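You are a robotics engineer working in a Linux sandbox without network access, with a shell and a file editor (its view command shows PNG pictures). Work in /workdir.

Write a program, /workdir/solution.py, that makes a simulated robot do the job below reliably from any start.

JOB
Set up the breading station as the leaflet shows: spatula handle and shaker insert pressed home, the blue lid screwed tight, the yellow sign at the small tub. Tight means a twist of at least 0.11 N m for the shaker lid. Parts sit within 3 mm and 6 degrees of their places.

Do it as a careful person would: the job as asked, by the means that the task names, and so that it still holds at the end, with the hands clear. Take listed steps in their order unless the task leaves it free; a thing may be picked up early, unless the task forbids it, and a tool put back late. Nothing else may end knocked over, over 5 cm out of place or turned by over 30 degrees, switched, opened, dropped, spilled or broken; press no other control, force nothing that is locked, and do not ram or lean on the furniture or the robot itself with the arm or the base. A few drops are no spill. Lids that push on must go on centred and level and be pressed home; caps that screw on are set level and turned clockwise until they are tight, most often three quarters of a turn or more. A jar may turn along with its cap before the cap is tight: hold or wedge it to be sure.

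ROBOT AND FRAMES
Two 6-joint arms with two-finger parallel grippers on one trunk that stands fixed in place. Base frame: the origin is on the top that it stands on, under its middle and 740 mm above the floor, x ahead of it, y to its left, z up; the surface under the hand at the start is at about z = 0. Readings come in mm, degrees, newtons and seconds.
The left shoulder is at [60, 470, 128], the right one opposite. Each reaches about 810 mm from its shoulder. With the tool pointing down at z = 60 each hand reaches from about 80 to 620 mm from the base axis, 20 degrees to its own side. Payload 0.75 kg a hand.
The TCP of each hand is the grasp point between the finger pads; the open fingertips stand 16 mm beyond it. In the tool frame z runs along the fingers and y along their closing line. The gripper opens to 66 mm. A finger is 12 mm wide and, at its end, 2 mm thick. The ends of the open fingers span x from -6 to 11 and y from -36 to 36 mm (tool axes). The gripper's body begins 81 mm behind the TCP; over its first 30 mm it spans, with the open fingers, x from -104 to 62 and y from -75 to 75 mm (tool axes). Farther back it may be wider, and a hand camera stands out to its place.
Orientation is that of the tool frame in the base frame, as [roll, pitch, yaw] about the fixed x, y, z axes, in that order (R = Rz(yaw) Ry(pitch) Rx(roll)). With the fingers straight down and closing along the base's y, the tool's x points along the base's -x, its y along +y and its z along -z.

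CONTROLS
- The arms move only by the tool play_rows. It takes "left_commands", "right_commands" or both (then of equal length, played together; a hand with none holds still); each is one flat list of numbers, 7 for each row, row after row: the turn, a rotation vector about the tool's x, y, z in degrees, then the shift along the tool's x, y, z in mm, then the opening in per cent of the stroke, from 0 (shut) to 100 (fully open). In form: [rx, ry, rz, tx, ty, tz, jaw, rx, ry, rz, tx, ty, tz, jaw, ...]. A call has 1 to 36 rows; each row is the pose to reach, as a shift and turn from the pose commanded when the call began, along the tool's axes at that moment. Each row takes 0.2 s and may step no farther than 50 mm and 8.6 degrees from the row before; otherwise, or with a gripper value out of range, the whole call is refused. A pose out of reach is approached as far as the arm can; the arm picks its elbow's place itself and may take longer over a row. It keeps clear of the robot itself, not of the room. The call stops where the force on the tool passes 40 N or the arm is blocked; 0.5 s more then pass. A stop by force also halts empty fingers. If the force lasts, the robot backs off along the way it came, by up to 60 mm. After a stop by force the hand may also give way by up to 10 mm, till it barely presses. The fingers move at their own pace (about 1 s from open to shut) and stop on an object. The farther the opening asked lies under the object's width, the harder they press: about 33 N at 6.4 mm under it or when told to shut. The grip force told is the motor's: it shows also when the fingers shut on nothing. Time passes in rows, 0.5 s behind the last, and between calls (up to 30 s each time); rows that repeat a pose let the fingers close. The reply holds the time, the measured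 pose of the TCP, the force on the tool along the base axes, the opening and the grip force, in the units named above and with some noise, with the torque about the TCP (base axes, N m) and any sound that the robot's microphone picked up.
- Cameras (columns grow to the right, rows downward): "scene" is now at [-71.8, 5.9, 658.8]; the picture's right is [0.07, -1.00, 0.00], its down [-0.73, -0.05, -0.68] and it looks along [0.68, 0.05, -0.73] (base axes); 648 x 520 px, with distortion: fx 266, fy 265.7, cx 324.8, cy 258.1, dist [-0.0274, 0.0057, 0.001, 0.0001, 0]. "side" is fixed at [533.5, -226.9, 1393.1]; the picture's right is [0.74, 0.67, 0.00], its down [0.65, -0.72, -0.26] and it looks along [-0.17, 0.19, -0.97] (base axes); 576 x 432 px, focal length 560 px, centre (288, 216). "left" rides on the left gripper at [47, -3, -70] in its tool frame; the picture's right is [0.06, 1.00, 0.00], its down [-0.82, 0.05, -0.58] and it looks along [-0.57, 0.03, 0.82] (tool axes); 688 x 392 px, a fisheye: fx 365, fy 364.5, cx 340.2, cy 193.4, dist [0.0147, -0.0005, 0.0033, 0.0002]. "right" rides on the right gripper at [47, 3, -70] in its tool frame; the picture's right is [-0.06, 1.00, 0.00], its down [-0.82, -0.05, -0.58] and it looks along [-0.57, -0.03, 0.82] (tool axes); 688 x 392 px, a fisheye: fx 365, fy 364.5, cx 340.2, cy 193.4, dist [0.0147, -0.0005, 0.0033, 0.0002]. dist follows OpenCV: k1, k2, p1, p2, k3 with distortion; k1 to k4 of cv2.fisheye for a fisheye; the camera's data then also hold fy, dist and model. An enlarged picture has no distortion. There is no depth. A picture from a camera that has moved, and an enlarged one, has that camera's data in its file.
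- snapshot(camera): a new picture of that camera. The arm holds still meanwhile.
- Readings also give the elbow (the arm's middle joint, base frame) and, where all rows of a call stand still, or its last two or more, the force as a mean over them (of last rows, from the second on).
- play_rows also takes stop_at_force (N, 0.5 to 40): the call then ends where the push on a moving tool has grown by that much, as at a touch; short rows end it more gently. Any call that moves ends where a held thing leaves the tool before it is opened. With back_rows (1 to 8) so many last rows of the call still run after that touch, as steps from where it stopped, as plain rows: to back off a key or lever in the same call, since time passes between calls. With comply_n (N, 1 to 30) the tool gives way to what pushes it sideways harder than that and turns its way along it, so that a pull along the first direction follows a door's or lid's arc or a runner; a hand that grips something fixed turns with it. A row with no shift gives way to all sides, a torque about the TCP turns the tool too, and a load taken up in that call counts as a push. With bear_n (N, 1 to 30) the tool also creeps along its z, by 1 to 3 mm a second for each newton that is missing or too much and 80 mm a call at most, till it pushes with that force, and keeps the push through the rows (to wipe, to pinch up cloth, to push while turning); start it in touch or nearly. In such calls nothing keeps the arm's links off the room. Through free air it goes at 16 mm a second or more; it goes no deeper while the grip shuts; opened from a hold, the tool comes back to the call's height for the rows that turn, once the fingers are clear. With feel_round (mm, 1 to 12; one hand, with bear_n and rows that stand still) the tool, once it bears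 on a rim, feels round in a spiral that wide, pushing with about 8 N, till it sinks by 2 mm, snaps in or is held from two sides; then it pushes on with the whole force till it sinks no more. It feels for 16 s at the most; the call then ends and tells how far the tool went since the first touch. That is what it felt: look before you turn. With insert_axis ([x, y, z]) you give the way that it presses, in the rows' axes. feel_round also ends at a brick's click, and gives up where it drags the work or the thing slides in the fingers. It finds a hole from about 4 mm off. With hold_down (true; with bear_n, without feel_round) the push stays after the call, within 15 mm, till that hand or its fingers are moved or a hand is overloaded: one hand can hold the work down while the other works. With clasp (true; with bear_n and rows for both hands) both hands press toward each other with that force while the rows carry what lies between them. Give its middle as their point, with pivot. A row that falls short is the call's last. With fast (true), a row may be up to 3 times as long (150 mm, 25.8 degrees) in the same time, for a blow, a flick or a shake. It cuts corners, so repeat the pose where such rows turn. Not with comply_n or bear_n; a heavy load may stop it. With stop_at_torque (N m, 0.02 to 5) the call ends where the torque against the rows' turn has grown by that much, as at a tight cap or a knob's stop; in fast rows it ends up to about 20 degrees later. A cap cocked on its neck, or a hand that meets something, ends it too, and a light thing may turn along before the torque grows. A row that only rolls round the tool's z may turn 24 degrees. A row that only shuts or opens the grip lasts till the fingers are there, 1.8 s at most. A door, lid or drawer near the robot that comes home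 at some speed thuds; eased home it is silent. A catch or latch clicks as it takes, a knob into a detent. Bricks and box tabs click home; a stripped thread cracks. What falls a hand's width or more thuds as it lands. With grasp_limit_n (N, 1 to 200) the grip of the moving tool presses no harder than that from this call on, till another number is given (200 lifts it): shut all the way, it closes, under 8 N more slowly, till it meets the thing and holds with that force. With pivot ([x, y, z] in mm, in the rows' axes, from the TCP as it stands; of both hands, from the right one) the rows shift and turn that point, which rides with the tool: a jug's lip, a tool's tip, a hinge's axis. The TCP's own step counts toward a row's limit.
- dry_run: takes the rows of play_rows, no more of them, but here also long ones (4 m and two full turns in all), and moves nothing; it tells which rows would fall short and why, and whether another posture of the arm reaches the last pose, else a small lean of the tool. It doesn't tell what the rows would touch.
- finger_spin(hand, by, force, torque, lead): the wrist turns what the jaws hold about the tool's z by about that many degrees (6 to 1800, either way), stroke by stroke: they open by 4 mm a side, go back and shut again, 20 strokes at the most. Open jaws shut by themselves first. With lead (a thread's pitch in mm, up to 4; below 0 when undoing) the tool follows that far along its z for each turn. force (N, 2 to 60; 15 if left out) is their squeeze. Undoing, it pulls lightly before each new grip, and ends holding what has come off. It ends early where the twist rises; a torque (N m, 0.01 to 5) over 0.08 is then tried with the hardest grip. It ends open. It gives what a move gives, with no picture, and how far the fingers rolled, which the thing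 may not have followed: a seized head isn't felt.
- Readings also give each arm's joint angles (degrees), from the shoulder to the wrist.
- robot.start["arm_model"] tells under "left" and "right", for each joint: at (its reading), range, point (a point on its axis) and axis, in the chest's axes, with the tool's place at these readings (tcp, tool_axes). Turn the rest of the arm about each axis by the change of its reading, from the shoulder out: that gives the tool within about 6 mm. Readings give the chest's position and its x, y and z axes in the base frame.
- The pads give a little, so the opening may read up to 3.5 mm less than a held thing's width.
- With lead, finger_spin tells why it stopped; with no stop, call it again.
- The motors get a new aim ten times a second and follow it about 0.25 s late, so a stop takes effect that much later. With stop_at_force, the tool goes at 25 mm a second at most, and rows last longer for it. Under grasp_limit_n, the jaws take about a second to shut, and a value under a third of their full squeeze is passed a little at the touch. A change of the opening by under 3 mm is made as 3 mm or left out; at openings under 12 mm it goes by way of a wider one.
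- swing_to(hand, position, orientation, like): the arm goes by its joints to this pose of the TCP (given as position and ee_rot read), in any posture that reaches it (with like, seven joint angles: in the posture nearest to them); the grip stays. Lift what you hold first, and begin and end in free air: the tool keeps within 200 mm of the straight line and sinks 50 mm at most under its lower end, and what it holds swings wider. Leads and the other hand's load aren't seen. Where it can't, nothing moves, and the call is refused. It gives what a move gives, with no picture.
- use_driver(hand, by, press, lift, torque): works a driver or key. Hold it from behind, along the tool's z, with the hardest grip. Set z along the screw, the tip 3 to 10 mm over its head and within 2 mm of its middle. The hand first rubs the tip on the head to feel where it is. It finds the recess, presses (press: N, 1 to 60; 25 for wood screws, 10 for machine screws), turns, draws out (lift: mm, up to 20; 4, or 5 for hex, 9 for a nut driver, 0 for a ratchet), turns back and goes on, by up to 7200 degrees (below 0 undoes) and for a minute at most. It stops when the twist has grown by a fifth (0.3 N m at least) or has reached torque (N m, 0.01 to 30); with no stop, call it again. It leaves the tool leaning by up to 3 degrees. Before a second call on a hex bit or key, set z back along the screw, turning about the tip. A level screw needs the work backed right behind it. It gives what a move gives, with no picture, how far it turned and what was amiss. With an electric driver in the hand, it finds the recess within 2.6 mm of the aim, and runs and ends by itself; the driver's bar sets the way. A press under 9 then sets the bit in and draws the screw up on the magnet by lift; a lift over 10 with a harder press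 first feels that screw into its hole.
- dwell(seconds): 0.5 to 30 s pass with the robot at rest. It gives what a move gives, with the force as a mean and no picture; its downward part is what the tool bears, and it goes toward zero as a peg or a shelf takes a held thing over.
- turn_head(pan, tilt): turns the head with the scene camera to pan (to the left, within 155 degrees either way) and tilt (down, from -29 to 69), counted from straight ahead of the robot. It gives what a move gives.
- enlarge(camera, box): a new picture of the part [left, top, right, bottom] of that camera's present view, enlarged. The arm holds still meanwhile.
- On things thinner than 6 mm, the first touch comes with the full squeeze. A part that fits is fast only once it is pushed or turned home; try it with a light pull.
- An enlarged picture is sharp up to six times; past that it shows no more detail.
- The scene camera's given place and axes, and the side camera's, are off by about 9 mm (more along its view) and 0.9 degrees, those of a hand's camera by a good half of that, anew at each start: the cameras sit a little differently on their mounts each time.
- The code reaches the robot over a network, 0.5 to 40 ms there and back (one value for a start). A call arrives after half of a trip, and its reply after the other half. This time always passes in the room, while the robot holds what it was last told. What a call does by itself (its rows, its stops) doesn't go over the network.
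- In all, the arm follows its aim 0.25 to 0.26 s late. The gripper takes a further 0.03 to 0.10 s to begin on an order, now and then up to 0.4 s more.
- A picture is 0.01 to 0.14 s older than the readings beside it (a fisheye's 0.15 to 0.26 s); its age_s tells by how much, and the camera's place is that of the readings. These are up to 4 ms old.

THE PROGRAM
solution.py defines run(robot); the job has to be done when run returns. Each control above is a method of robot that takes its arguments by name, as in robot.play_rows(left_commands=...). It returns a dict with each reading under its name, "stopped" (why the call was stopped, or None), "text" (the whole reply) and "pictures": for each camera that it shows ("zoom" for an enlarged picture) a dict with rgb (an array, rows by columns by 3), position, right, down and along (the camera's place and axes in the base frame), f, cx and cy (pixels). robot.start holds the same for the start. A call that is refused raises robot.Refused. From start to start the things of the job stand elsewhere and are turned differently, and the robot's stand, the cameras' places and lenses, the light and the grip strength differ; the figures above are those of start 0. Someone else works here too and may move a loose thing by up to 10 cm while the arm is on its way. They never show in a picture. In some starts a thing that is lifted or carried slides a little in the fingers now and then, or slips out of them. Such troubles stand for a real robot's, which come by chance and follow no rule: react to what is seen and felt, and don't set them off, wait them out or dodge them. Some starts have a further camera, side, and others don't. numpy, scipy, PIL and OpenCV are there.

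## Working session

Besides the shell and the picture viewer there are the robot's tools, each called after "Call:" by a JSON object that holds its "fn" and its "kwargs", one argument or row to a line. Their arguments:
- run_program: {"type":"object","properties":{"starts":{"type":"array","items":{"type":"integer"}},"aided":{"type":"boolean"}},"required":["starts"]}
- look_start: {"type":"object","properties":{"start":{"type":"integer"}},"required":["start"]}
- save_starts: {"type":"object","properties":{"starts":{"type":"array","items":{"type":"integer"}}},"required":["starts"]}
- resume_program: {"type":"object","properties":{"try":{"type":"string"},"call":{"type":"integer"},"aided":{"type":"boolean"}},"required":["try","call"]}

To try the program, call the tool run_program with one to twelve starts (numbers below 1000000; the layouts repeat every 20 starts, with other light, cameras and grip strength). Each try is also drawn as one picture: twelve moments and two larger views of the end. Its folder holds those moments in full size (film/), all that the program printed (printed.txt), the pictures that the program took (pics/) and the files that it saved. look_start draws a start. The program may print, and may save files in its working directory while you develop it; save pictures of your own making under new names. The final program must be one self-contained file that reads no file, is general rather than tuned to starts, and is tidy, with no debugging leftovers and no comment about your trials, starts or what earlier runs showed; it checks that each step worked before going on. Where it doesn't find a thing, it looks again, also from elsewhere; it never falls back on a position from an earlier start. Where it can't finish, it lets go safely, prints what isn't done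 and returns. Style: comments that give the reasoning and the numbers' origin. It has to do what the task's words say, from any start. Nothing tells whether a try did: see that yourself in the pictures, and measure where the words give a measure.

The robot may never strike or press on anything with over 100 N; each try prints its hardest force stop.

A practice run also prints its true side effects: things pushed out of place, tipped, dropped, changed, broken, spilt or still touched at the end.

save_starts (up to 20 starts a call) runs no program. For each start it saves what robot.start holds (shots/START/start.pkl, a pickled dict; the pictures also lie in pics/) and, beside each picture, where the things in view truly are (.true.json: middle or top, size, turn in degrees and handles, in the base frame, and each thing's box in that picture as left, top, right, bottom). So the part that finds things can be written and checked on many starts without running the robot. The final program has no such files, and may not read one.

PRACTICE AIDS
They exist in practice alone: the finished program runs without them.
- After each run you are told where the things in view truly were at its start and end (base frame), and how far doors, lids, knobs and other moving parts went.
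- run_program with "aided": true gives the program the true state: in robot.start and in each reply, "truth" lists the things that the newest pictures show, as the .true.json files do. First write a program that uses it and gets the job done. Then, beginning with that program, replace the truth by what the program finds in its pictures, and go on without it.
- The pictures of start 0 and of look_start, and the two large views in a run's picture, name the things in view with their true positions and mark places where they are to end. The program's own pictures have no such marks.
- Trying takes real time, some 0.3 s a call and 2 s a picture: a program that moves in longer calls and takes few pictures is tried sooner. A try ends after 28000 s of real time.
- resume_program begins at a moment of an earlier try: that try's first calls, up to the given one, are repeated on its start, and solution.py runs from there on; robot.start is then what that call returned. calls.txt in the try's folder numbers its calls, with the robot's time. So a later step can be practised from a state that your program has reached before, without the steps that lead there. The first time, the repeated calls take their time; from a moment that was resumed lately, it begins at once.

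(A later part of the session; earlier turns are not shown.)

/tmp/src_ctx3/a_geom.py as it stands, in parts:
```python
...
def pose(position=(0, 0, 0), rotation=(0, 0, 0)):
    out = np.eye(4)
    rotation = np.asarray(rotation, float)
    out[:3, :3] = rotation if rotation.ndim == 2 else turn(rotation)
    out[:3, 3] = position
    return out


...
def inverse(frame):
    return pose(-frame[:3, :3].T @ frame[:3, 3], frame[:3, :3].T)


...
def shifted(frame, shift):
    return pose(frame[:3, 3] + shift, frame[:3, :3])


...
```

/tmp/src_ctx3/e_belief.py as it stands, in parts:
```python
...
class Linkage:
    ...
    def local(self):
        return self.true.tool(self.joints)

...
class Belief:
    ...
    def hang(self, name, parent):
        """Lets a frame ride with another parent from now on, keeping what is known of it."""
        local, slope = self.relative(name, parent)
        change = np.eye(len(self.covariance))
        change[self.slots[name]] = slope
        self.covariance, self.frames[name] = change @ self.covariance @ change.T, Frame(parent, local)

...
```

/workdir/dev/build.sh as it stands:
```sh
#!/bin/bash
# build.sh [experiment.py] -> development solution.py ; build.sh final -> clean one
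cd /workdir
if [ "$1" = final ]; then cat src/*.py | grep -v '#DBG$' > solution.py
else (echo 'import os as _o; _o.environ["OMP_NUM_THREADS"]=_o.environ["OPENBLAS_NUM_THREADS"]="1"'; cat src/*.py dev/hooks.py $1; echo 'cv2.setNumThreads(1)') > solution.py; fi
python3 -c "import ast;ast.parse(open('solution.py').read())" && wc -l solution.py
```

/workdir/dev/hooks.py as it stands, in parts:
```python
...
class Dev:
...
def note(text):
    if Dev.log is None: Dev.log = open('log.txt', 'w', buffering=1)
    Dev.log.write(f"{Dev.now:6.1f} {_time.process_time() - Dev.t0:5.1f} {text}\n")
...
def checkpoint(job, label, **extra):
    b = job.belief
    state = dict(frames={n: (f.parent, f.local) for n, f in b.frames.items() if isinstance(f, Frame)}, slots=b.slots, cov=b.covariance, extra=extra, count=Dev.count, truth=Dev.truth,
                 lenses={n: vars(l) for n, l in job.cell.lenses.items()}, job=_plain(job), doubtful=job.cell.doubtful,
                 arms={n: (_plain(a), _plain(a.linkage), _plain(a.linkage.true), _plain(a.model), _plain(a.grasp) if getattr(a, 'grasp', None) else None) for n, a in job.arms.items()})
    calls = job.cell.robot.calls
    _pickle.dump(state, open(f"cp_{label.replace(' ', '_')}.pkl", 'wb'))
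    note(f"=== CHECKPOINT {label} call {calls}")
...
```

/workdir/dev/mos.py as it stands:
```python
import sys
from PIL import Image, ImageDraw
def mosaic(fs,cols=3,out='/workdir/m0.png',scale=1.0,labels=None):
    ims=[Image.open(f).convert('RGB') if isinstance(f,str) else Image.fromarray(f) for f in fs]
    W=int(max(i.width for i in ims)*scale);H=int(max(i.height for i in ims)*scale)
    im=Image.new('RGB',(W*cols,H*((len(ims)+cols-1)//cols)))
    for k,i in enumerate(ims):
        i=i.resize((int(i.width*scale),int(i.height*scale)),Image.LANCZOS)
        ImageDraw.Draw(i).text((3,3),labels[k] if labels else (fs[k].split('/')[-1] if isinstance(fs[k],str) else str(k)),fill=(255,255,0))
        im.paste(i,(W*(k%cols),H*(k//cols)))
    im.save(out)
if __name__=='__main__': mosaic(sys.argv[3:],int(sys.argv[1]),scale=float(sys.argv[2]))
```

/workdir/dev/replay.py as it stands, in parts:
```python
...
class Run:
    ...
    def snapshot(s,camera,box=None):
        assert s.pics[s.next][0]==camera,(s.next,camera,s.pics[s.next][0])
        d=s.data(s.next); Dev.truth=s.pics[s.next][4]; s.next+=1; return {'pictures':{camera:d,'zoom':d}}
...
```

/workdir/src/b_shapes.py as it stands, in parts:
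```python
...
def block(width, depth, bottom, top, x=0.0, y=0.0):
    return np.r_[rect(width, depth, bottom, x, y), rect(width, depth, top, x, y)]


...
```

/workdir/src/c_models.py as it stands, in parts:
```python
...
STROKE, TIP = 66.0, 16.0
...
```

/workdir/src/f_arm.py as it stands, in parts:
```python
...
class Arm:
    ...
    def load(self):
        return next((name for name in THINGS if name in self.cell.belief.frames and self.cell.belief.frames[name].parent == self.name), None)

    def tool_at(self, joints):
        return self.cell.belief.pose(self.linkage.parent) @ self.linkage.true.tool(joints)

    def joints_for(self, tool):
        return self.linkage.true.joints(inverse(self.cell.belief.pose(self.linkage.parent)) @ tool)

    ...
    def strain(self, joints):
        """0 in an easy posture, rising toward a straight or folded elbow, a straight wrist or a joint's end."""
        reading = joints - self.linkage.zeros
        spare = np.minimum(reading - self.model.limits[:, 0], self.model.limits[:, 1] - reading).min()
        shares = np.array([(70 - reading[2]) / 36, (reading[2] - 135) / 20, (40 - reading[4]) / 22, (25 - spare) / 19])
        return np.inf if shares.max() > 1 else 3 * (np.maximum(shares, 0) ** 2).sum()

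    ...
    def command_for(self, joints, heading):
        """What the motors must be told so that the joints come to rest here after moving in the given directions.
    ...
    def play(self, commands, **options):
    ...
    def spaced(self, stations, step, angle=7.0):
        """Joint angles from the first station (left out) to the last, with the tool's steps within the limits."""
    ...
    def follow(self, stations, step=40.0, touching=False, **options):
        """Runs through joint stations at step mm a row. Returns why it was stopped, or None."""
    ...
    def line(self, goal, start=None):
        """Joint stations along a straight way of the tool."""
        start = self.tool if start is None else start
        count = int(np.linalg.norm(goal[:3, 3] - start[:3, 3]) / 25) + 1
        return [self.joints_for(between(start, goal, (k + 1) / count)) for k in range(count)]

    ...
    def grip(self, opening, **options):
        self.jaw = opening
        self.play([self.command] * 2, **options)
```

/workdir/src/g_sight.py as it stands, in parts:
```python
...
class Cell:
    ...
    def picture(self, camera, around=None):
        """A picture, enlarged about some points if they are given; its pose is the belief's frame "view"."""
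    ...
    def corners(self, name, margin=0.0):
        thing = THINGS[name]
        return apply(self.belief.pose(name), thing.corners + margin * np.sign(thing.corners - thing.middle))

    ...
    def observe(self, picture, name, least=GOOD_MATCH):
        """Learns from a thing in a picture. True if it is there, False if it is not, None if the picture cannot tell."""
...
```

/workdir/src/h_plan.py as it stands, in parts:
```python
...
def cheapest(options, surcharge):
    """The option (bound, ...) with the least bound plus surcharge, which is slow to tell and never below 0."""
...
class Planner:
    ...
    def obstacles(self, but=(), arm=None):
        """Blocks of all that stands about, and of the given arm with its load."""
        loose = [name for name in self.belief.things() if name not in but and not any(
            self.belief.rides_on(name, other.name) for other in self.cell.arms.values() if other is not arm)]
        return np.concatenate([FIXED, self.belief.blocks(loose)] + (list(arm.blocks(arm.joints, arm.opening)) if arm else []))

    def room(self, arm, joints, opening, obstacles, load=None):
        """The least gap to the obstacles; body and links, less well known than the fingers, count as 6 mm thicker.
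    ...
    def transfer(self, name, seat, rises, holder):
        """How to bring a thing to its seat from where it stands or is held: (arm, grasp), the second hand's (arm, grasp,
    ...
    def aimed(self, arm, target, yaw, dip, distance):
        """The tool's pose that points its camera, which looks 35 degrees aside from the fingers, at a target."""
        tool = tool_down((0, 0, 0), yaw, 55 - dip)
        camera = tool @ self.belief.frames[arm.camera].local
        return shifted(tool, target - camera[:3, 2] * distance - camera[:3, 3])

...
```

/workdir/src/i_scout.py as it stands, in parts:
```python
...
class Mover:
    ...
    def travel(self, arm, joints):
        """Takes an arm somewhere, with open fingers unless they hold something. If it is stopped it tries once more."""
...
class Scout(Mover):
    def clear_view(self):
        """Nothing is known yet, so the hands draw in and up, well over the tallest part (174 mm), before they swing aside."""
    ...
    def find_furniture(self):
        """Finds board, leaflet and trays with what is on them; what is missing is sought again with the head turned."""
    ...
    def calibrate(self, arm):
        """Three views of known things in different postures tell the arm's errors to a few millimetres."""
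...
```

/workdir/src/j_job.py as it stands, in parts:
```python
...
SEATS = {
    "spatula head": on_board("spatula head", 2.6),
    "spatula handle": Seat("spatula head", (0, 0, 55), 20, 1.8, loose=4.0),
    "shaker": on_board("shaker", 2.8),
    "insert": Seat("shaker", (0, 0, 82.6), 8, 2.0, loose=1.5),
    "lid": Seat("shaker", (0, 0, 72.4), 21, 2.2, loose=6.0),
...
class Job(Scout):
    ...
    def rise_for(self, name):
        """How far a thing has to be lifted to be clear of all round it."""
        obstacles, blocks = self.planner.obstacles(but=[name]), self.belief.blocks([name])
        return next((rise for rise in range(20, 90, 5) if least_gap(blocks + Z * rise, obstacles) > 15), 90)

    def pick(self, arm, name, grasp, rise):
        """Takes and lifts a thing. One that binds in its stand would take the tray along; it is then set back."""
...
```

View /workdir/m0.png

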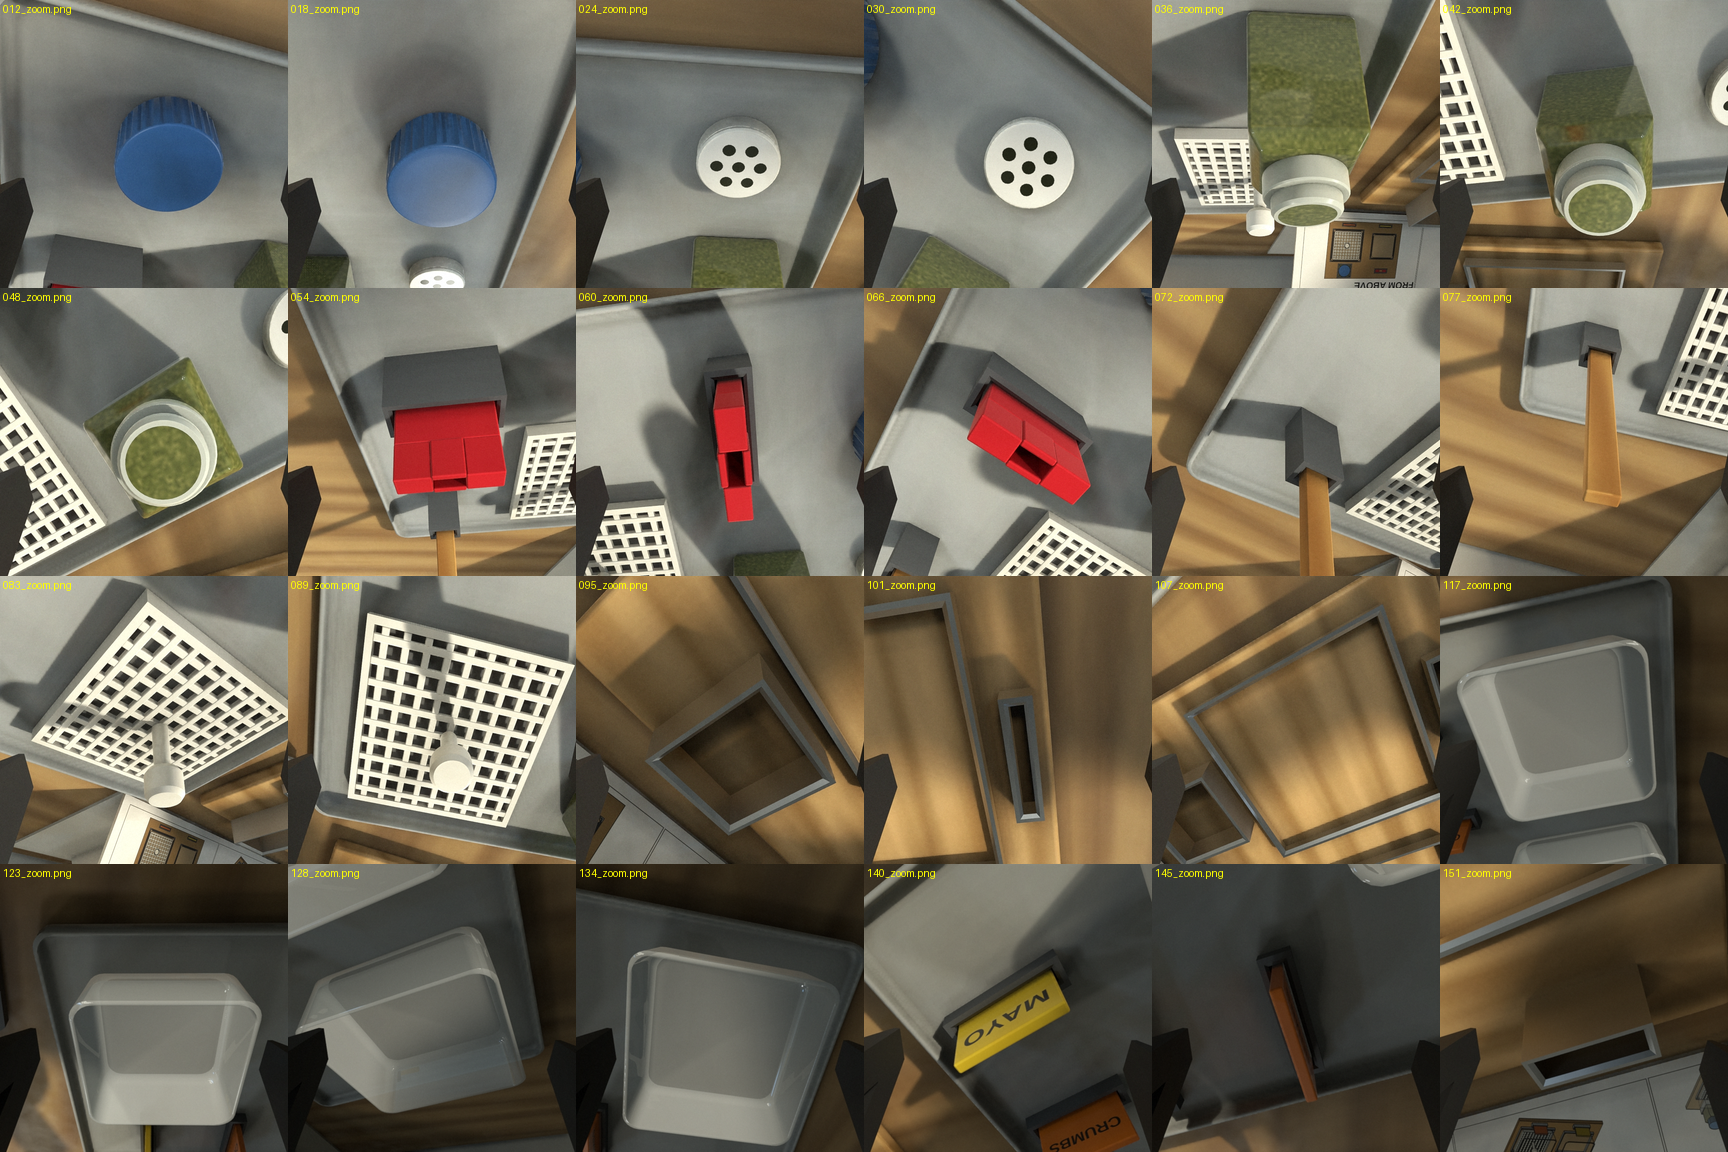

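```bash
cd /workdir && cat >> dev/hooks.py <<'E'
Dev.drops = {}
_follow = Arm.follow
def _dropping(self, stations, step=40.0, touching=False, **o):
    "practice only: lets the load go at a share of its way"
    if step == 30.0 and Dev.drops.get(self.load):
        name = self.load; f = Dev.drops[name].pop(0)
        if f is None: return _follow(self, stations, step, touching, **o)
        path = self.spaced([self.joints] + list(stations), step, 7.0); k = max(1, int(round(f * len(path))))
        if k > 3: _follow(self, path[:k - 3], 33.0)
        self.jaw = self.held_at + 6
        note(f"NOTE drop {name} {f:.2f} at {(self.tool_at(path[max(k - 2, 0)]) @ self.cell.belief.frames[name].local)[:3, 3].round().astype(int)}")
        self.play(self.spaced([self.command] + [self.command_for(p, self.heading) for p in path[max(k - 3, 0):k]], 45.0, 8.3))
        self.jaw = 0; self.play([self.command] * 2)
        return "dropped"
    return _follow(self, stations, step, touching, **o)
Arm.follow = _dropping
E
cat > exp/e6.py <<'E'
def experiment(robot):
    global FIXED
    job = Job(robot); b, cell, pl = job.belief, job.cell, job.planner
    rng = np.random.default_rng(int(abs(robot.start['left_position'][0] * 10 + robot.start['right_force'][0] * 1000 + robot.start['pictures']['scene']['f'] * 100)))
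    job.clear_view(); job.find_furniture()
    for arm in job.arms.values(): job.calibrate(arm); job.rest(arm)
    def rest():
        for arm in job.arms.values(): job.rest(arm)
    def wide():
        cell.picture('scene')
        for y in (250, -250): cell.picture('scene', np.array([380, y, 0]) + block(500, 480, 0, 20))
    def seat(name):
        return b.pose('board') if name == 'board' else seat(SEATS[name].base) @ SEATS[name].local
    names = list(SEATS); rng.shuffle(names)
    out = []
    rest(); wide()
    for name in names:
        try:
            before = Dev.count - 2
            if cell.observe(cell.picture('scene', cell.corners(name, 40)), name) is not True: continue
            rise = job.rise_for(name)
            (arm, grasp), second, spin = pl.transfer(name, seat(name), (rise, SEATS[name].depth + 22), None)
            job.pick(arm, name, grasp, rise)
            Dev.drops[name] = [rng.uniform(0.08, 1.0)]
            goal = second[2] if second else shifted(seat(name) @ pose(rotation=Z * spin), Z * (SEATS[name].depth + 22))
            try: job.travel(arm, arm.joints_for(goal @ inverse(b.frames[name].local)))
            except Trouble as t: note(f'TROUBLE {t}')
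            if arm.load:
                arm.grip(STROKE); b.hang(name, None); cell.doubtful.add(name)
            arm.grip(STROKE)
            last = b.pose(name); b.frames[name].local[2, 3] -= 500
            arm.follow(arm.line(shifted(arm.tool, Z * 30)), 15.0)
            robot.snapshot(camera='scene'); Dev.count += 1; cv2.imwrite(f'raw/{Dev.count:03d}_skip.jpg', np.zeros((8, 8, 3), np.uint8))
            t = Dev.truth[name]; c = np.array(t['centre']); r = max(t['size']) * 0.6
            FIXED = np.r_[FIXED, [block(2 * r, 2 * r, 0, t['foot_top_z'][1], *c[:2])]]
            rest(); wide(); after = Dev.count - 2
            t = Dev.truth[name]; c = np.array(t['centre']); note(f"@ {name} {t}")
            checkpoint(job, f'dropped {name}', name=name, last=last, before=before, after=after, t=t)
            cell.picture('scene', c + block(2 * r + 80, 2 * r + 80, -20, 30))
            views = []
            for arm in job.arms.values():
                ob = pl.obstacles(); options = []
                for yaw, dip in itertools.product(range(0, 360, 20), (35, 50, 65)):
                    j = arm.joints_for(pl.aimed(arm, c, yaw, dip, 220 + r))
                    options.append((arm.strain(j) + abs(50 - dip) / 20 + np.abs(j - arm.joints).max() / 100, j))
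                option = cheapest(options, lambda o: 0.0 if pl.room(arm, o[1], STROKE, ob) > 35 else np.inf)[1]
                if option:
                    job.travel(arm, option[1]); cell.picture(arm.name); views.append(Dev.count)
                    cell.picture(arm.name, c + block(2 * r + 20, 2 * r + 20, -10, 10)); job.rest(arm)
            out.append(dict(name=name, views=views, after=after)); _pickle.dump(out, open('drops.pkl', 'wb'))
        except Trouble as t:
            note(f'TROUBLE {t}')
            for arm in job.arms.values():
                if arm.load: n = arm.load; arm.grip(STROKE); b.hang(n, None); cell.doubtful.add(n); b.frames[n].local[2, 3] -= 500
            try: rest()
            except Trouble: return
            wide()
E
dev/build.sh exp/e6.py
```

```text
2311 solution.py
```

Call:
{"fn": "run_program", "kwargs": {
  "starts": [0,1,3,9,12,13,17,18],
  "aided": true
}}

```text
start 0: the program ran to its end; ended at 627 s after 401 calls; force stops 0; side effects: none; picture: runs/020_start0/film.png
truly, at the start (base frame, mm): breading board middle [373.0, 67.0, 27.0], turned -90.0 degrees; small breading tub middle [269.0, 415.0, 26.0], turned -77.0 degrees; mayo sign middle [287.0, 296.0, 25.0], turned -77.0 degrees; large breading tub middle [432.0, 443.0, 29.0], turned -77.0 degrees; crumbs sign middle [365.0, 314.0, 25.0], turned -77.0 degrees; crumb sifter middle [439.0, -214.0, 33.0], turned -75.0 degrees; spatula head middle [364.0, -344.0, 42.0], turned -75.0 degrees; herb shaker middle [317.0, -225.0, 50.0], turned -75.0 degrees; spatula handle middle [484.0, -321.0, 89.0], turned -75.0 degrees; shaker insert middle [238.0, -251.0, 10.0], turned -75.0 degrees; shaker lid middle [269.0, -346.0, 17.0], turned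 -75.0 degrees; utensil tray middle [368.0, -279.0, 22.0], turned -75.0 degrees; breading station leaflet middle [623.0, 67.0, 133.0], turned -90.0 degrees; tub tray middle [367.0, 392.0, 7.0], turned -77.0 degrees
truly, at the end (base frame, mm): breading board middle [373.0, 67.0, 27.0], turned -90.0 degrees; small breading tub middle [233.0, 230.0, 35.0], turned -87.0 degrees; mayo sign middle [291.0, 298.0, 25.0], turned -77.0 degrees; large breading tub middle [455.0, 228.0, 54.0], turned -89.0 degrees; crumbs sign middle [327.0, -4.0, 37.0], turned -103.0 degrees; crumb sifter middle [438.0, -213.0, 33.0], turned -75.0 degrees; spatula head middle [335.0, -153.0, 36.0], turned -75.0 degrees; herb shaker middle [304.0, -233.0, 50.0], turned -75.0 degrees; spatula handle middle [351.0, -290.0, 7.0], turned -104.0 degrees; shaker insert middle [283.0, -156.0, 6.0], turned -68.0 degrees; shaker lid middle [355.0, -107.0, 19.0], turned 86.0 degrees; tub tray middle [367.0, 392.0, 7.0], turned -77.0 degrees
cpu 87 pictures 144

start 1: the program ran to its end; ended at 517 s after 349 calls; force stops 0; side effects: none; picture: runs/020_start1/film.png
truly, at the start (base frame, mm): breading board middle [373.0, 67.0, 27.0], turned -90.0 degrees; small breading tub middle [271.0, 406.0, 26.0], turned -76.0 degrees; mayo sign middle [290.0, 288.0, 25.0], turned -76.0 degrees; large breading tub middle [433.0, 436.0, 29.0], turned -76.0 degrees; crumbs sign middle [368.0, 307.0, 25.0], turned -76.0 degrees; crumb sifter middle [411.0, -214.0, 33.0], turned -73.0 degrees; spatula head middle [343.0, -348.0, 42.0], turned -73.0 degrees; herb shaker middle [291.0, -231.0, 50.0], turned -73.0 degrees; spatula handle middle [462.0, -319.0, 89.0], turned -73.0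 degrees; shaker insert middle [213.0, -260.0, 10.0], turned -73.0 degrees; shaker lid middle [248.0, -354.0, 17.0], turned -73.0 degrees; utensil tray middle [343.0, -283.0, 22.0], turned -73.0 degrees; breading station leaflet middle [623.0, 67.0, 133.0], turned -90.0 degrees; tub tray middle [369.0, 384.0, 7.0], turned -76.0 degrees
truly, at the end (base frame, mm): breading board middle [373.0, 67.0, 27.0], turned -90.0 degrees; small breading tub middle [324.0, 382.0, 26.0], turned -77.0 degrees; mayo sign middle [291.0, 239.0, 35.0], turned -81.0 degrees; large breading tub middle [450.0, 161.0, 79.0], turned -86.0 degrees; crumbs sign middle [368.0, 301.0, 30.0], turned -76.0 degrees; crumb sifter middle [407.0, -215.0, 33.0], turned -70.0 degrees; spatula head middle [415.0, -139.0, 20.0], turned -42.0 degrees; herb shaker middle [396.0, -44.0, 49.0], turned 172.0 degrees; spatula handle middle [400.0, -296.0, 7.0], turned -80.0 degrees; shaker insert middle [210.0, -243.0, 10.0], turned -72.0 degrees; shaker lid middle [469.0, -65.0, 25.0], turned 173.0 degrees; tub tray middle [369.0, 384.0, 7.0], turned -76.0 degrees
cpu 78 pictures 129

start 3: the program ran to its end; ended at 428 s after 279 calls; force stops 0; side effects: none; picture: runs/020_start3/film.png
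truly, at the start (base frame, mm): breading board middle [323.0, 117.0, 27.0], turned -90.0 degrees; small breading tub middle [250.0, 534.0, 26.0], turned -95.0 degrees; mayo sign middle [230.0, 415.0, 25.0], turned -95.0 degrees; large breading tub middle [414.0, 510.0, 29.0], turned -95.0 degrees; crumbs sign middle [310.0, 409.0, 25.0], turned -95.0 degrees; crumb sifter middle [392.0, -149.0, 33.0], turned -81.0 degrees; spatula head middle [305.0, -271.0, 42.0], turned -81.0 degrees; herb shaker middle [270.0, -148.0, 50.0], turned -81.0 degrees; spatula handle middle [427.0, -259.0, 89.0], turned -81.0 degrees; shaker insert middle [189.0, -166.0, 10.0], turned -81.0 degrees; shaker lid middle [211.0, -264.0, 17.0], turned -81.0 degrees; breading station leaflet middle [573.0, 117.0, 133.0], turned -90.0 degrees; utensil tray middle [315.0, -207.0, 22.0], turned -81.0 degrees; tub tray middle [336.0, 482.0, 7.0], turned -95.0 degrees
truly, at the end (base frame, mm): breading board middle [323.0, 117.0, 27.0], turned -90.0 degrees; small breading tub middle [285.0, 455.0, 47.0], turned -98.0 degrees; mayo sign middle [225.0, 416.0, 25.0], turned -95.0 degrees; large breading tub middle [440.0, 416.0, 34.0], turned -95.0 degrees; crumbs sign middle [315.0, 408.0, 25.0], turned -95.0 degrees; crumb sifter middle [382.0, -110.0, 39.0], turned -85.0 degrees; spatula head middle [307.0, -271.0, 41.0], turned -81.0 degrees; herb shaker middle [273.0, -146.0, 50.0], turned -81.0 degrees; spatula handle middle [387.0, -211.0, 11.0], turned 88.0 degrees; shaker insert middle [188.0, -170.0, 10.0], turned -78.0 degrees; shaker lid middle [168.0, -120.0, 24.0], turned 85.0 degrees; tub tray middle [336.0, 482.0, 7.0], turned -95.0 degrees
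cpu 68 pictures 107

start 9: the program ran to its end; ended at 484 s after 334 calls; force stops 0; side effects: none; picture: runs/020_start9/film.png
truly, at the start (base frame, mm): breading board middle [373.0, -33.0, 27.0], turned -90.0 degrees; small breading tub middle [242.0, 334.0, 26.0], turned -75.0 degrees; mayo sign middle [264.0, 216.0, 25.0], turned -75.0 degrees; large breading tub middle [404.0, 369.0, 29.0], turned -75.0 degrees; crumbs sign middle [341.0, 237.0, 25.0], turned -75.0 degrees; crumb sifter middle [432.0, -290.0, 33.0], turned -83.0 degrees; spatula head middle [340.0, -409.0, 42.0], turned -83.0 degrees; herb shaker middle [310.0, -284.0, 50.0], turned -83.0 degrees; spatula handle middle [462.0, -402.0, 89.0], turned -83.0 degrees; shaker insert middle [228.0, -299.0, 10.0], turned -83.0 degrees; shaker lid middle [246.0, -398.0, 17.0], turned -83.0 degrees; tub tray middle [341.0, 315.0, 7.0], turned -75.0 degrees; utensil tray middle [353.0, -345.0, 22.0], turned -83.0 degrees
truly, at the end (base frame, mm): breading board middle [373.0, -33.0, 27.0], turned -90.0 degrees; small breading tub middle [243.0, 333.0, 26.0], turned -75.0 degrees; mayo sign middle [271.0, 190.0, 35.0], turned -76.0 degrees; large breading tub middle [389.0, 348.0, 29.0], turned -79.0 degrees; crumbs sign middle [337.0, 161.0, 3.0], turned -78.0 degrees; crumb sifter middle [428.0, -268.0, 38.0], turned -84.0 degrees; spatula head middle [527.0, -184.0, 19.0], turned 180.0 degrees; herb shaker middle [311.0, -285.0, 50.0], turned -85.0 degrees; spatula handle middle [476.0, -275.0, 21.0], turned 177.0 degrees; shaker insert middle [382.0, -154.0, 22.0], turned -33.0 degrees; shaker lid middle [285.0, -378.0, 17.0], turned -67.0 degrees; utensil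 tray middle [353.0, -345.0, 22.0], turned -83.0 degrees; tub tray middle [340.0, 315.0, 7.0], turned -75.0 degrees
cpu 68 pictures 125

start 12: the program ran to its end; ended at 572 s after 373 calls; force stops 0; side effects: none; picture: runs/020_start12/film.png
truly, at the start (base frame, mm): breading board middle [373.0, 117.0, 27.0], turned -90.0 degrees; small breading tub middle [250.0, 494.0, 26.0], turned -78.0 degrees; mayo sign middle [265.0, 375.0, 25.0], turned -78.0 degrees; large breading tub middle [414.0, 518.0, 29.0], turned -78.0 degrees; crumbs sign middle [343.0, 391.0, 25.0], turned -78.0 degrees; crumb sifter middle [438.0, -160.0, 33.0], turned -71.0 degrees; spatula head middle [374.0, -296.0, 42.0], turned -71.0 degrees; herb shaker middle [318.0, -181.0, 50.0], turned -71.0 degrees; spatula handle middle [492.0, -263.0, 89.0], turned -71.0 degrees; shaker insert middle [241.0, -213.0, 10.0], turned -71.0 degrees; shaker lid middle [280.0, -305.0, 17.0], turned -71.0 degrees; utensil tray middle [373.0, -231.0, 22.0], turned -71.0 degrees; breading station leaflet middle [623.0, 117.0, 133.0], turned -90.0 degrees; tub tray middle [347.0, 468.0, 7.0], turned -78.0 degrees
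truly, at the end (base frame, mm): breading board middle [373.0, 117.0, 27.0], turned -90.0 degrees; small breading tub middle [375.0, 323.0, 35.0], turned -65.0 degrees; mayo sign middle [283.0, 316.0, 29.0], turned -81.0 degrees; large breading tub middle [465.0, 426.0, 56.0], turned -82.0 degrees; crumbs sign middle [340.0, 391.0, 25.0], turned -78.0 degrees; crumb sifter middle [459.0, -119.0, 44.0], turned -147.0 degrees; spatula head middle [410.0, -155.0, 21.0], turned -28.0 degrees; herb shaker middle [259.0, -109.0, 30.0], turned 104.0 degrees; spatula handle middle [493.0, -262.0, 89.0], turned -71.0 degrees; shaker insert middle [305.0, -113.0, 14.0], turned 146.0 degrees; shaker lid middle [254.0, -277.0, 17.0], turned -66.0 degrees; tub tray middle [347.0, 468.0, 7.0], turned -78.0 degrees
cpu 98 pictures 136

start 13: the program ran to its end; ended at 556 s after 366 calls; force stops 0; side effects: none; picture: runs/020_start13/film.png
truly, at the start (base frame, mm): breading board middle [373.0, 17.0, 27.0], turned -90.0 degrees; small breading tub middle [249.0, 368.0, 26.0], turned -77.0 degrees; mayo sign middle [265.0, 249.0, 25.0], turned -77.0 degrees; large breading tub middle [412.0, 394.0, 29.0], turned -77.0 degrees; crumbs sign middle [343.0, 266.0, 25.0], turned -77.0 degrees; crumb sifter middle [446.0, -232.0, 33.0], turned -78.0 degrees; spatula head middle [365.0, -358.0, 42.0], turned -78.0 degrees; herb shaker middle [324.0, -237.0, 50.0], turned -78.0 degrees; spatula handle middle [487.0, -340.0, 89.0], turned -78.0 degrees; shaker insert middle [244.0, -259.0, 10.0], turned -78.0 degrees; shaker lid middle [271.0, -356.0, 17.0], turned -78.0 degrees; utensil tray middle [372.0, -293.0, 22.0], turned -78.0 degrees; breading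 station leaflet middle [623.0, 17.0, 133.0], turned -90.0 degrees; tub tray middle [347.0, 344.0, 7.0], turned -77.0 degrees
truly, at the end (base frame, mm): breading board middle [373.0, 17.0, 27.0], turned -90.0 degrees; small breading tub middle [317.0, 207.0, 51.0], turned -85.0 degrees; mayo sign middle [270.0, 251.0, 25.0], turned -77.0 degrees; large breading tub middle [473.0, 31.0, 61.0], turned -92.0 degrees; crumbs sign middle [292.0, 27.0, 19.0], turned -15.0 degrees; crumb sifter middle [447.0, -234.0, 33.0], turned -78.0 degrees; spatula head middle [365.0, -358.0, 42.0], turned -78.0 degrees; herb shaker middle [326.0, -235.0, 50.0], turned -78.0 degrees; spatula handle middle [577.0, -300.0, 13.0], turned -74.0 degrees; shaker insert middle [249.0, -218.0, 15.0], turned -64.0 degrees; shaker lid middle [421.0, -190.0, 27.0], turned -133.0 degrees; tub tray middle [347.0, 344.0, 7.0], turned -77.0 degrees
cpu 77 pictures 135

start 17: the program ran to its end; ended at 520 s after 343 calls; force stops 0; side effects: none; picture: runs/020_start17/film.png
truly, at the start (base frame, mm): breading board middle [336.0, 67.0, 27.0], turned -179.0 degrees; small breading tub middle [286.0, 468.0, 26.0], turned -87.0 degrees; mayo sign middle [283.0, 347.0, 25.0], turned -87.0 degrees; large breading tub middle [451.0, 467.0, 29.0], turned -87.0 degrees; crumbs sign middle [363.0, 352.0, 25.0], turned -87.0 degrees; crumb sifter middle [434.0, -173.0, 33.0], turned -76.0 degrees; spatula head middle [357.0, -302.0, 42.0], turned -76.0 degrees; herb shaker middle [312.0, -182.0, 50.0], turned -76.0 degrees; spatula handle middle [477.0, -281.0, 89.0], turned -76.0 degrees; shaker insert middle [233.0, -206.0, 10.0], turned -76.0 degrees; shaker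 lid middle [262.0, -302.0, 17.0], turned -76.0 degrees; utensil tray middle [362.0, -237.0, 22.0], turned -76.0 degrees; breading station leaflet middle [623.0, 67.0, 133.0], turned -90.0 degrees; tub tray middle [378.0, 428.0, 7.0], turned -87.0 degrees
truly, at the end (base frame, mm): breading board middle [336.0, 67.0, 27.0], turned -179.0 degrees; small breading tub middle [401.0, 249.0, 30.0], turned -119.0 degrees; mayo sign middle [336.0, 388.0, 29.0], turned -86.0 degrees; large breading tub middle [488.0, 327.0, 58.0], turned -92.0 degrees; crumbs sign middle [307.0, 279.0, 3.0], turned -179.0 degrees; crumb sifter middle [431.0, -173.0, 33.0], turned -76.0 degrees; spatula head middle [486.0, -59.0, 19.0], turned 130.0 degrees; herb shaker middle [376.0, -89.0, 33.0], turned 155.0 degrees; spatula handle middle [472.0, -282.0, 89.0], turned -76.0 degrees; shaker insert middle [272.0, -101.0, 6.0], turned 45.0 degrees; shaker lid middle [263.0, -301.0, 17.0], turned -78.0 degrees; tub tray middle [378.0, 428.0, 7.0], turned -87.0 degrees
cpu 73 pictures 126

start 18: the program ran to its end; ended at 453 s after 307 calls; force stops 0; side effects: none; picture: runs/020_start18/film.png
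truly, at the start (base frame, mm): breading board middle [373.0, 117.0, 27.0], turned -90.0 degrees; small breading tub middle [247.0, 488.0, 26.0], turned -78.0 degrees; mayo sign middle [262.0, 368.0, 25.0], turned -78.0 degrees; large breading tub middle [411.0, 512.0, 29.0], turned -78.0 degrees; crumbs sign middle [340.0, 385.0, 25.0], turned -78.0 degrees; crumb sifter middle [439.0, -138.0, 33.0], turned -79.0 degrees; spatula head middle [357.0, -263.0, 42.0], turned -79.0 degrees; herb shaker middle [318.0, -142.0, 50.0], turned -79.0 degrees; spatula handle middle [478.0, -248.0, 89.0], turned -79.0 degrees; shaker insert middle [237.0, -162.0, 10.0], turned -79.0 degrees; shaker lid middle [262.0, -259.0, 17.0], turned -79.0 degrees; utensil tray middle [365.0, -199.0, 22.0], turned -79.0 degrees; breading station leaflet middle [624.0, 105.0, 133.0], turned -90.0 degrees; tub tray middle [344.0, 462.0, 7.0], turned -78.0 degrees
truly, at the end (base frame, mm): breading board middle [373.0, 117.0, 27.0], turned -90.0 degrees; small breading tub middle [354.0, 348.0, 36.0], turned -86.0 degrees; mayo sign middle [281.0, 299.0, 21.0], turned -83.0 degrees; large breading tub middle [392.0, 125.0, 61.0], turned -90.0 degrees; crumbs sign middle [227.0, 42.0, 3.0], turned 1.0 degrees; crumb sifter middle [441.0, -141.0, 33.0], turned -79.0 degrees; spatula head middle [381.0, -262.0, 28.0], turned 15.0 degrees; herb shaker middle [413.0, -100.0, 39.0], turned 100.0 degrees; spatula handle middle [602.0, -264.0, 11.0], turned 87.0 degrees; shaker insert middle [237.0, -162.0, 10.0], turned -79.0 degrees; shaker lid middle [384.0, 19.0, 25.0], turned 99.0 degrees; tub tray middle [344.0, 463.0, 7.0], turned -78.0 degrees
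cpu 72 pictures 121
```

```bash
cd /workdir
for d in runs/020_start*; do echo $d; grep -h "TROUBLE\|Error" $d/log.txt | grep -v slipped | cut -c14-100 | tr '\n' ';'; echo; done
python3 - <<'E'
exec(open('/workdir/dev/lib.py').read())
rows={}
for d in sorted(glob.glob('runs/020_start*')):
    for f in glob.glob(d+'/cp_dropped*'):
        e=pickle.load(open(f,'rb'))['extra']; t=e['t']
        rows.setdefault(e['name'],[]).append(f"{d.split('start')[1]}:z{e['last'][2,3]:.0f} d{np.linalg.norm(np.array(t['centre'][:2])-e['last'][:2,3]):.0f} t{t['tilt']} f{t['foot_top_z'][0]:.0f}")
for n,r in rows.items(): print(n,' | '.join(r))
E
```

```text
runs/020_start0

runs/020_start1

runs/020_start12

runs/020_start13
TROUBLE no hand can bring the spatula head to its place;
runs/020_start17

runs/020_start18
TROUBLE no hand can bring the insert to its place;
runs/020_start3

runs/020_start9

sifter 0:z126 d4 t0 f4 | 12:z106 d11 t0 f14 | 13:z74 d53 t0 f4 | 17:z52 d25 t0 f4 | 3:z89 d73 t7 f4 | 9:z70 d78 t6 f4
lid 0:z167 d71 t0 f14 | 1:z123 d41 t0 f12 | 12:z128 d45 t0 f4 | 13:z182 d39 t0 f14 | 17:z68 d63 t0 f4 | 18:z142 d64 t0 f12 | 3:z158 d102 t159 f2 | 9:z107 d41 t0 f4
shaker 0:z107 d68 t0 f4 | 1:z77 d49 t103 f6 | 12:z80 d239 t109 f-9 | 13:z49 d4 t0 f4 | 17:z60 d89 t104 f-7 | 18:z54 d108 t90 f14 | 3:z111 d49 t0 f4 | 9:z104 d26 t0 f4
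small tub 0:z65 d110 t12 f-1 | 1:z81 d42 t6 f3 | 12:z164 d92 t1 f12 | 13:z61 d49 t44 f-4 | 17:z72 d56 t7 f-1 | 18:z43 d71 t0 f14 | 3:z76 d86 t31 f1 | 9:z76 d59 t0 f4
orange sign 0:z93 d39 t90 f12 | 1:z124 d20 t14 f4 | 12:z45 d43 t0 f4 | 13:z49 d66 t80 f12 | 17:z94 d64 t90 f0 | 18:z63 d50 t90 f0 | 9:z50 d75 t90 f0
spatula head 0:z66 d85 t63 f-3 | 1:z98 d94 t90 f13 | 12:z107 d91 t68 f-1 | 17:z94 d51 t90 f11 | 18:z130 d128 t90 f4 | 3:z63 d38 t6 f4 | 9:z97 d140 t90 f-1
spatula handle 0:z153 d137 t96 f4 | 1:z151 d129 t90 f4 | 12:z119 d47 t3 f4 | 13:z118 d55 t97 f0 | 18:z157 d140 t96 f0 | 3:z134 d85 t90 f4 | 9:z61 d25 t90 f14
yellow sign 0:z49 d74 t0 f4 | 1:z44 d67 t5 f12 | 12:z46 d66 t25 f0 | 13:z45 d25 t17 f4 | 17:z78 d101 t90 f4 | 18:z46 d77 t0 f0 | 9:z43 d73 t0 f14
insert 0:z135 d95 t0 f0 | 1:z53 d47 t0 f4 | 12:z183 d41 t27 f-4 | 13:z84 d60 t16 f3 | 17:z86 d20 t0 f0 | 9:z133 d54 t13 f10
large tub 0:z115 d124 t33 f-3 | 1:z78 d80 t0 f54 | 12:z89 d73 t23 f2 | 13:z102 d71 t25 f5 | 17:z149 d99 t17 f8 | 18:z56 d66 t15 f14 | 3:z170 d74 t5 f4
```

```bash
cd /workdir && cat > dev/drops.py <<'E'
def drop_cases():
    out=[]
    for d in sorted(glob.glob('/workdir/runs/020_start*')):
        views={v['name']:v['views'] for v in pickle.load(open(d+'/drops.pkl','rb'))}
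        for f in sorted(glob.glob(d+'/cp_dropped*')):
            e=pickle.load(open(f,'rb'))['extra']; out.append(dict(e,run=d.split('/')[-1],dir=d,views=views.get(e['name'],[]),cp='dropped_'+e['name'].replace(' ','_'),id=d.split('start')[1]+' '+e['name']))
    return sorted(out,key=lambda c:c['name'])
E
python3 - <<'E'
exec(open('/workdir/dev/lib.py').read()); exec(open('/workdir/dev/drops.py').read())
ims=[]
for c in drop_cases():
    t=c['t']
    if t['tilt']<3 and t['foot_top_z'][0]<=4: continue
    f=glob.glob(f"{c['dir']}/raw/{(c['views'][0]+1 if c['views'] else c['after']+3):03d}_*")[0]
    im=cv2.imread(f); im=cv2.LUT(cv2.resize(im,(200,200),interpolation=cv2.INTER_AREA),(255*(np.arange(256)/255)**.7).astype(np.uint8))
    cv2.putText(im,f"{c['id'][:14]} t{t['tilt']}",(2,12),0,.42,(0,255,255),1); ims.append(im)
while len(ims)%9: ims.append(ims[0]*0)
cv2.imwrite('m0.png',np.vstack([np.hstack(ims[i:i+9]) for i in range(0,len(ims),9)])); print(len(ims))
E
```

```text
54
```

View /workdir/m0.png

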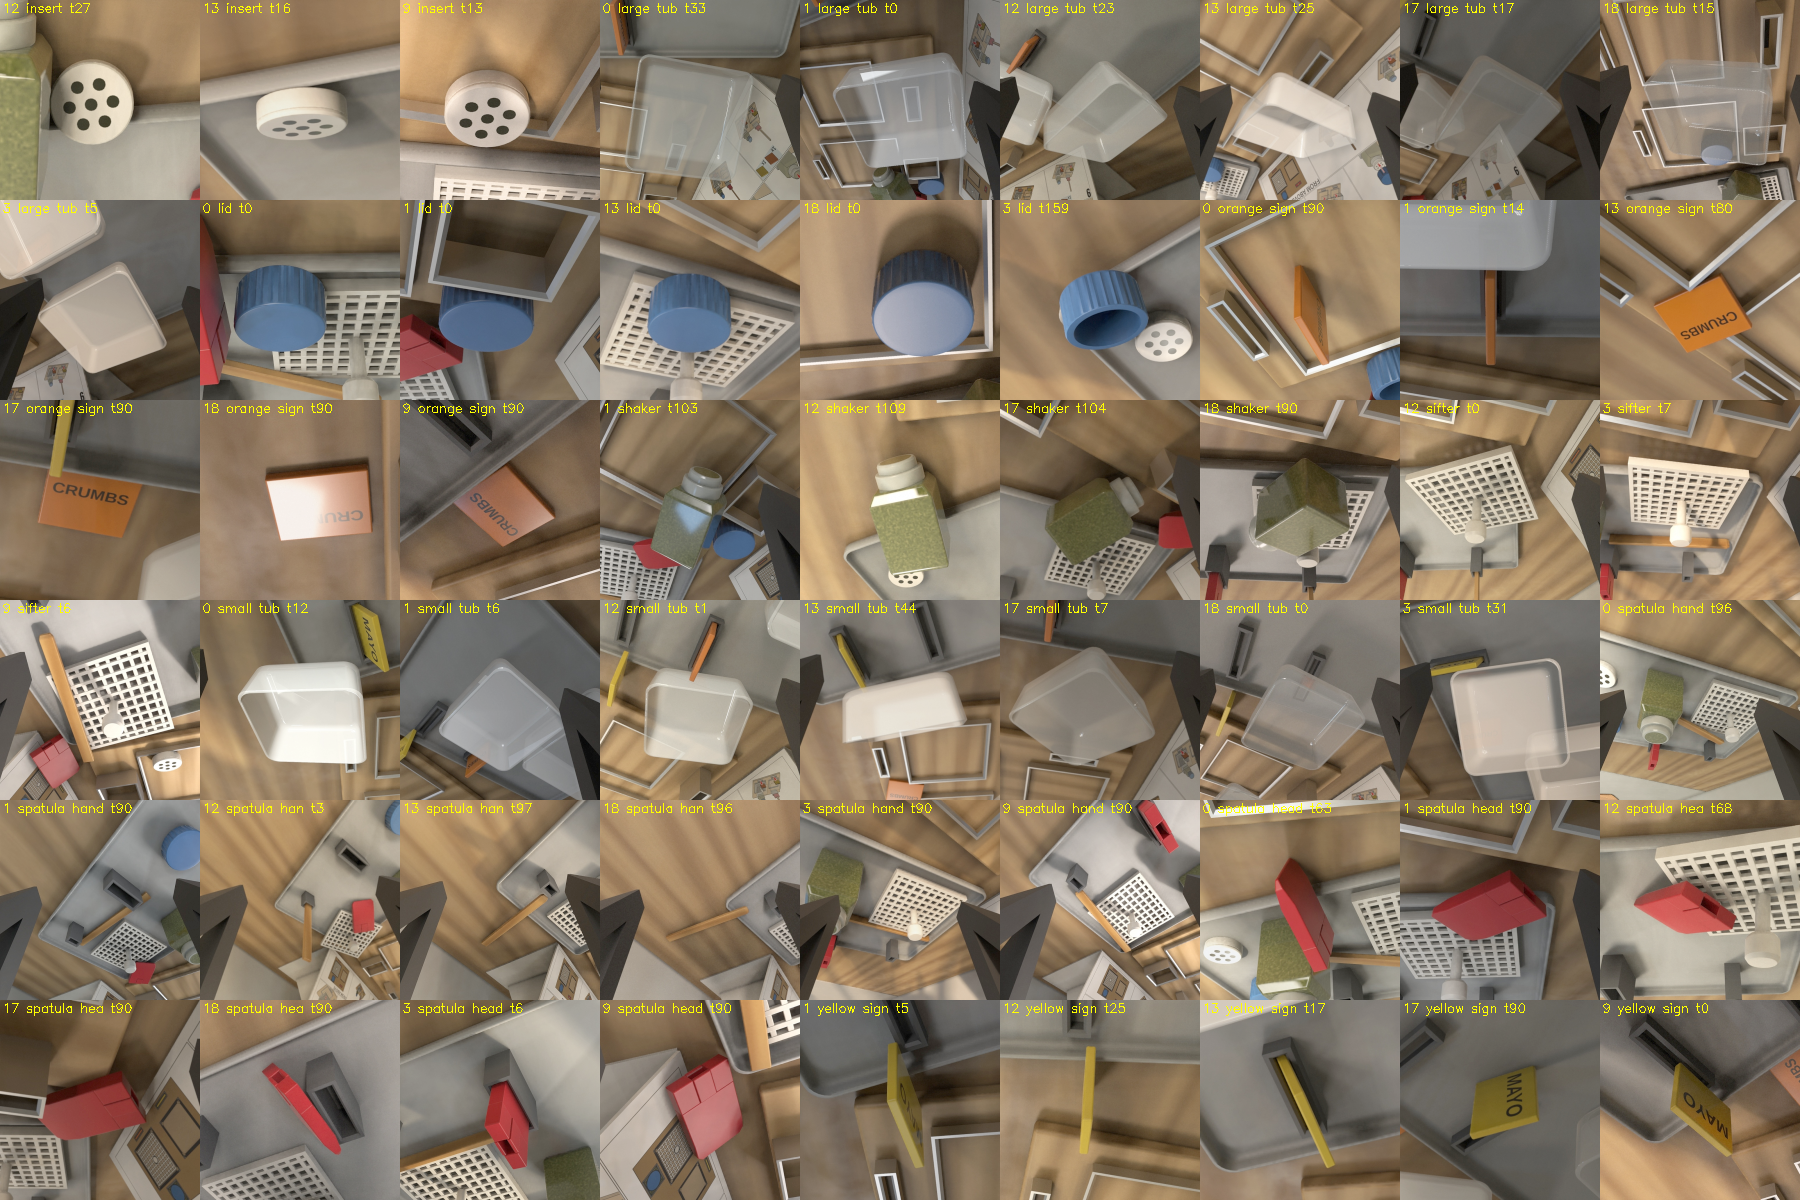

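```bash
cd /workdir && python3 - <<'E'
exec(open('/workdir/dev/lib.py').read()); exec(open('/workdir/dev/drops.py').read())
ims=[]
def col(f):
    rgb=cv2.imread(f)[...,::-1]
    red, green, blue = cv2.split(np.log(cv2.GaussianBlur(rgb.astype(np.float32), (0, 0), 0.9) + 25))
    return rgb,cv2.merge([(red + green + blue) / 3, 1.2 * (red - green), 1.2 * ((red + green) / 2 - blue)])
for c in drop_cases():
    if c['id'] not in ('18 spatula handle','13 spatula handle','1 large tub','13 insert','9 sifter','17 orange sign'): continue
    g=lambda k:glob.glob(f"{c['dir']}/raw/{k:03d}_*")[0]
    (a,A),(b,B)=col(g(c['before'])),col(g(c['after']))
    d=B-A; print(c['id'],np.median(d,axis=(0,1)),np.median(np.abs(d),axis=(0,1))*100)
    d=np.linalg.norm(d-np.median(d,axis=(0,1)),axis=2)
    im=np.hstack([b[100:400,40:620,::-1],np.dstack([np.clip(d*1000,0,255).astype(np.uint8)]*3)[100:400,40:620]]); ims.append(im)
cv2.imwrite('m0.png',cv2.resize(np.vstack([np.hstack(ims[i:i+2]) for i in range(0,6,2)]),None,fx=.8,fy=.8,interpolation=cv2.INTER_AREA))
E
```

```text
Traceback (most recent call last):
  File "<stdin>", line 11, in <module>
ValueError: operands could not be broadcast together with shapes (520,648,3) (688,688,3) 
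```

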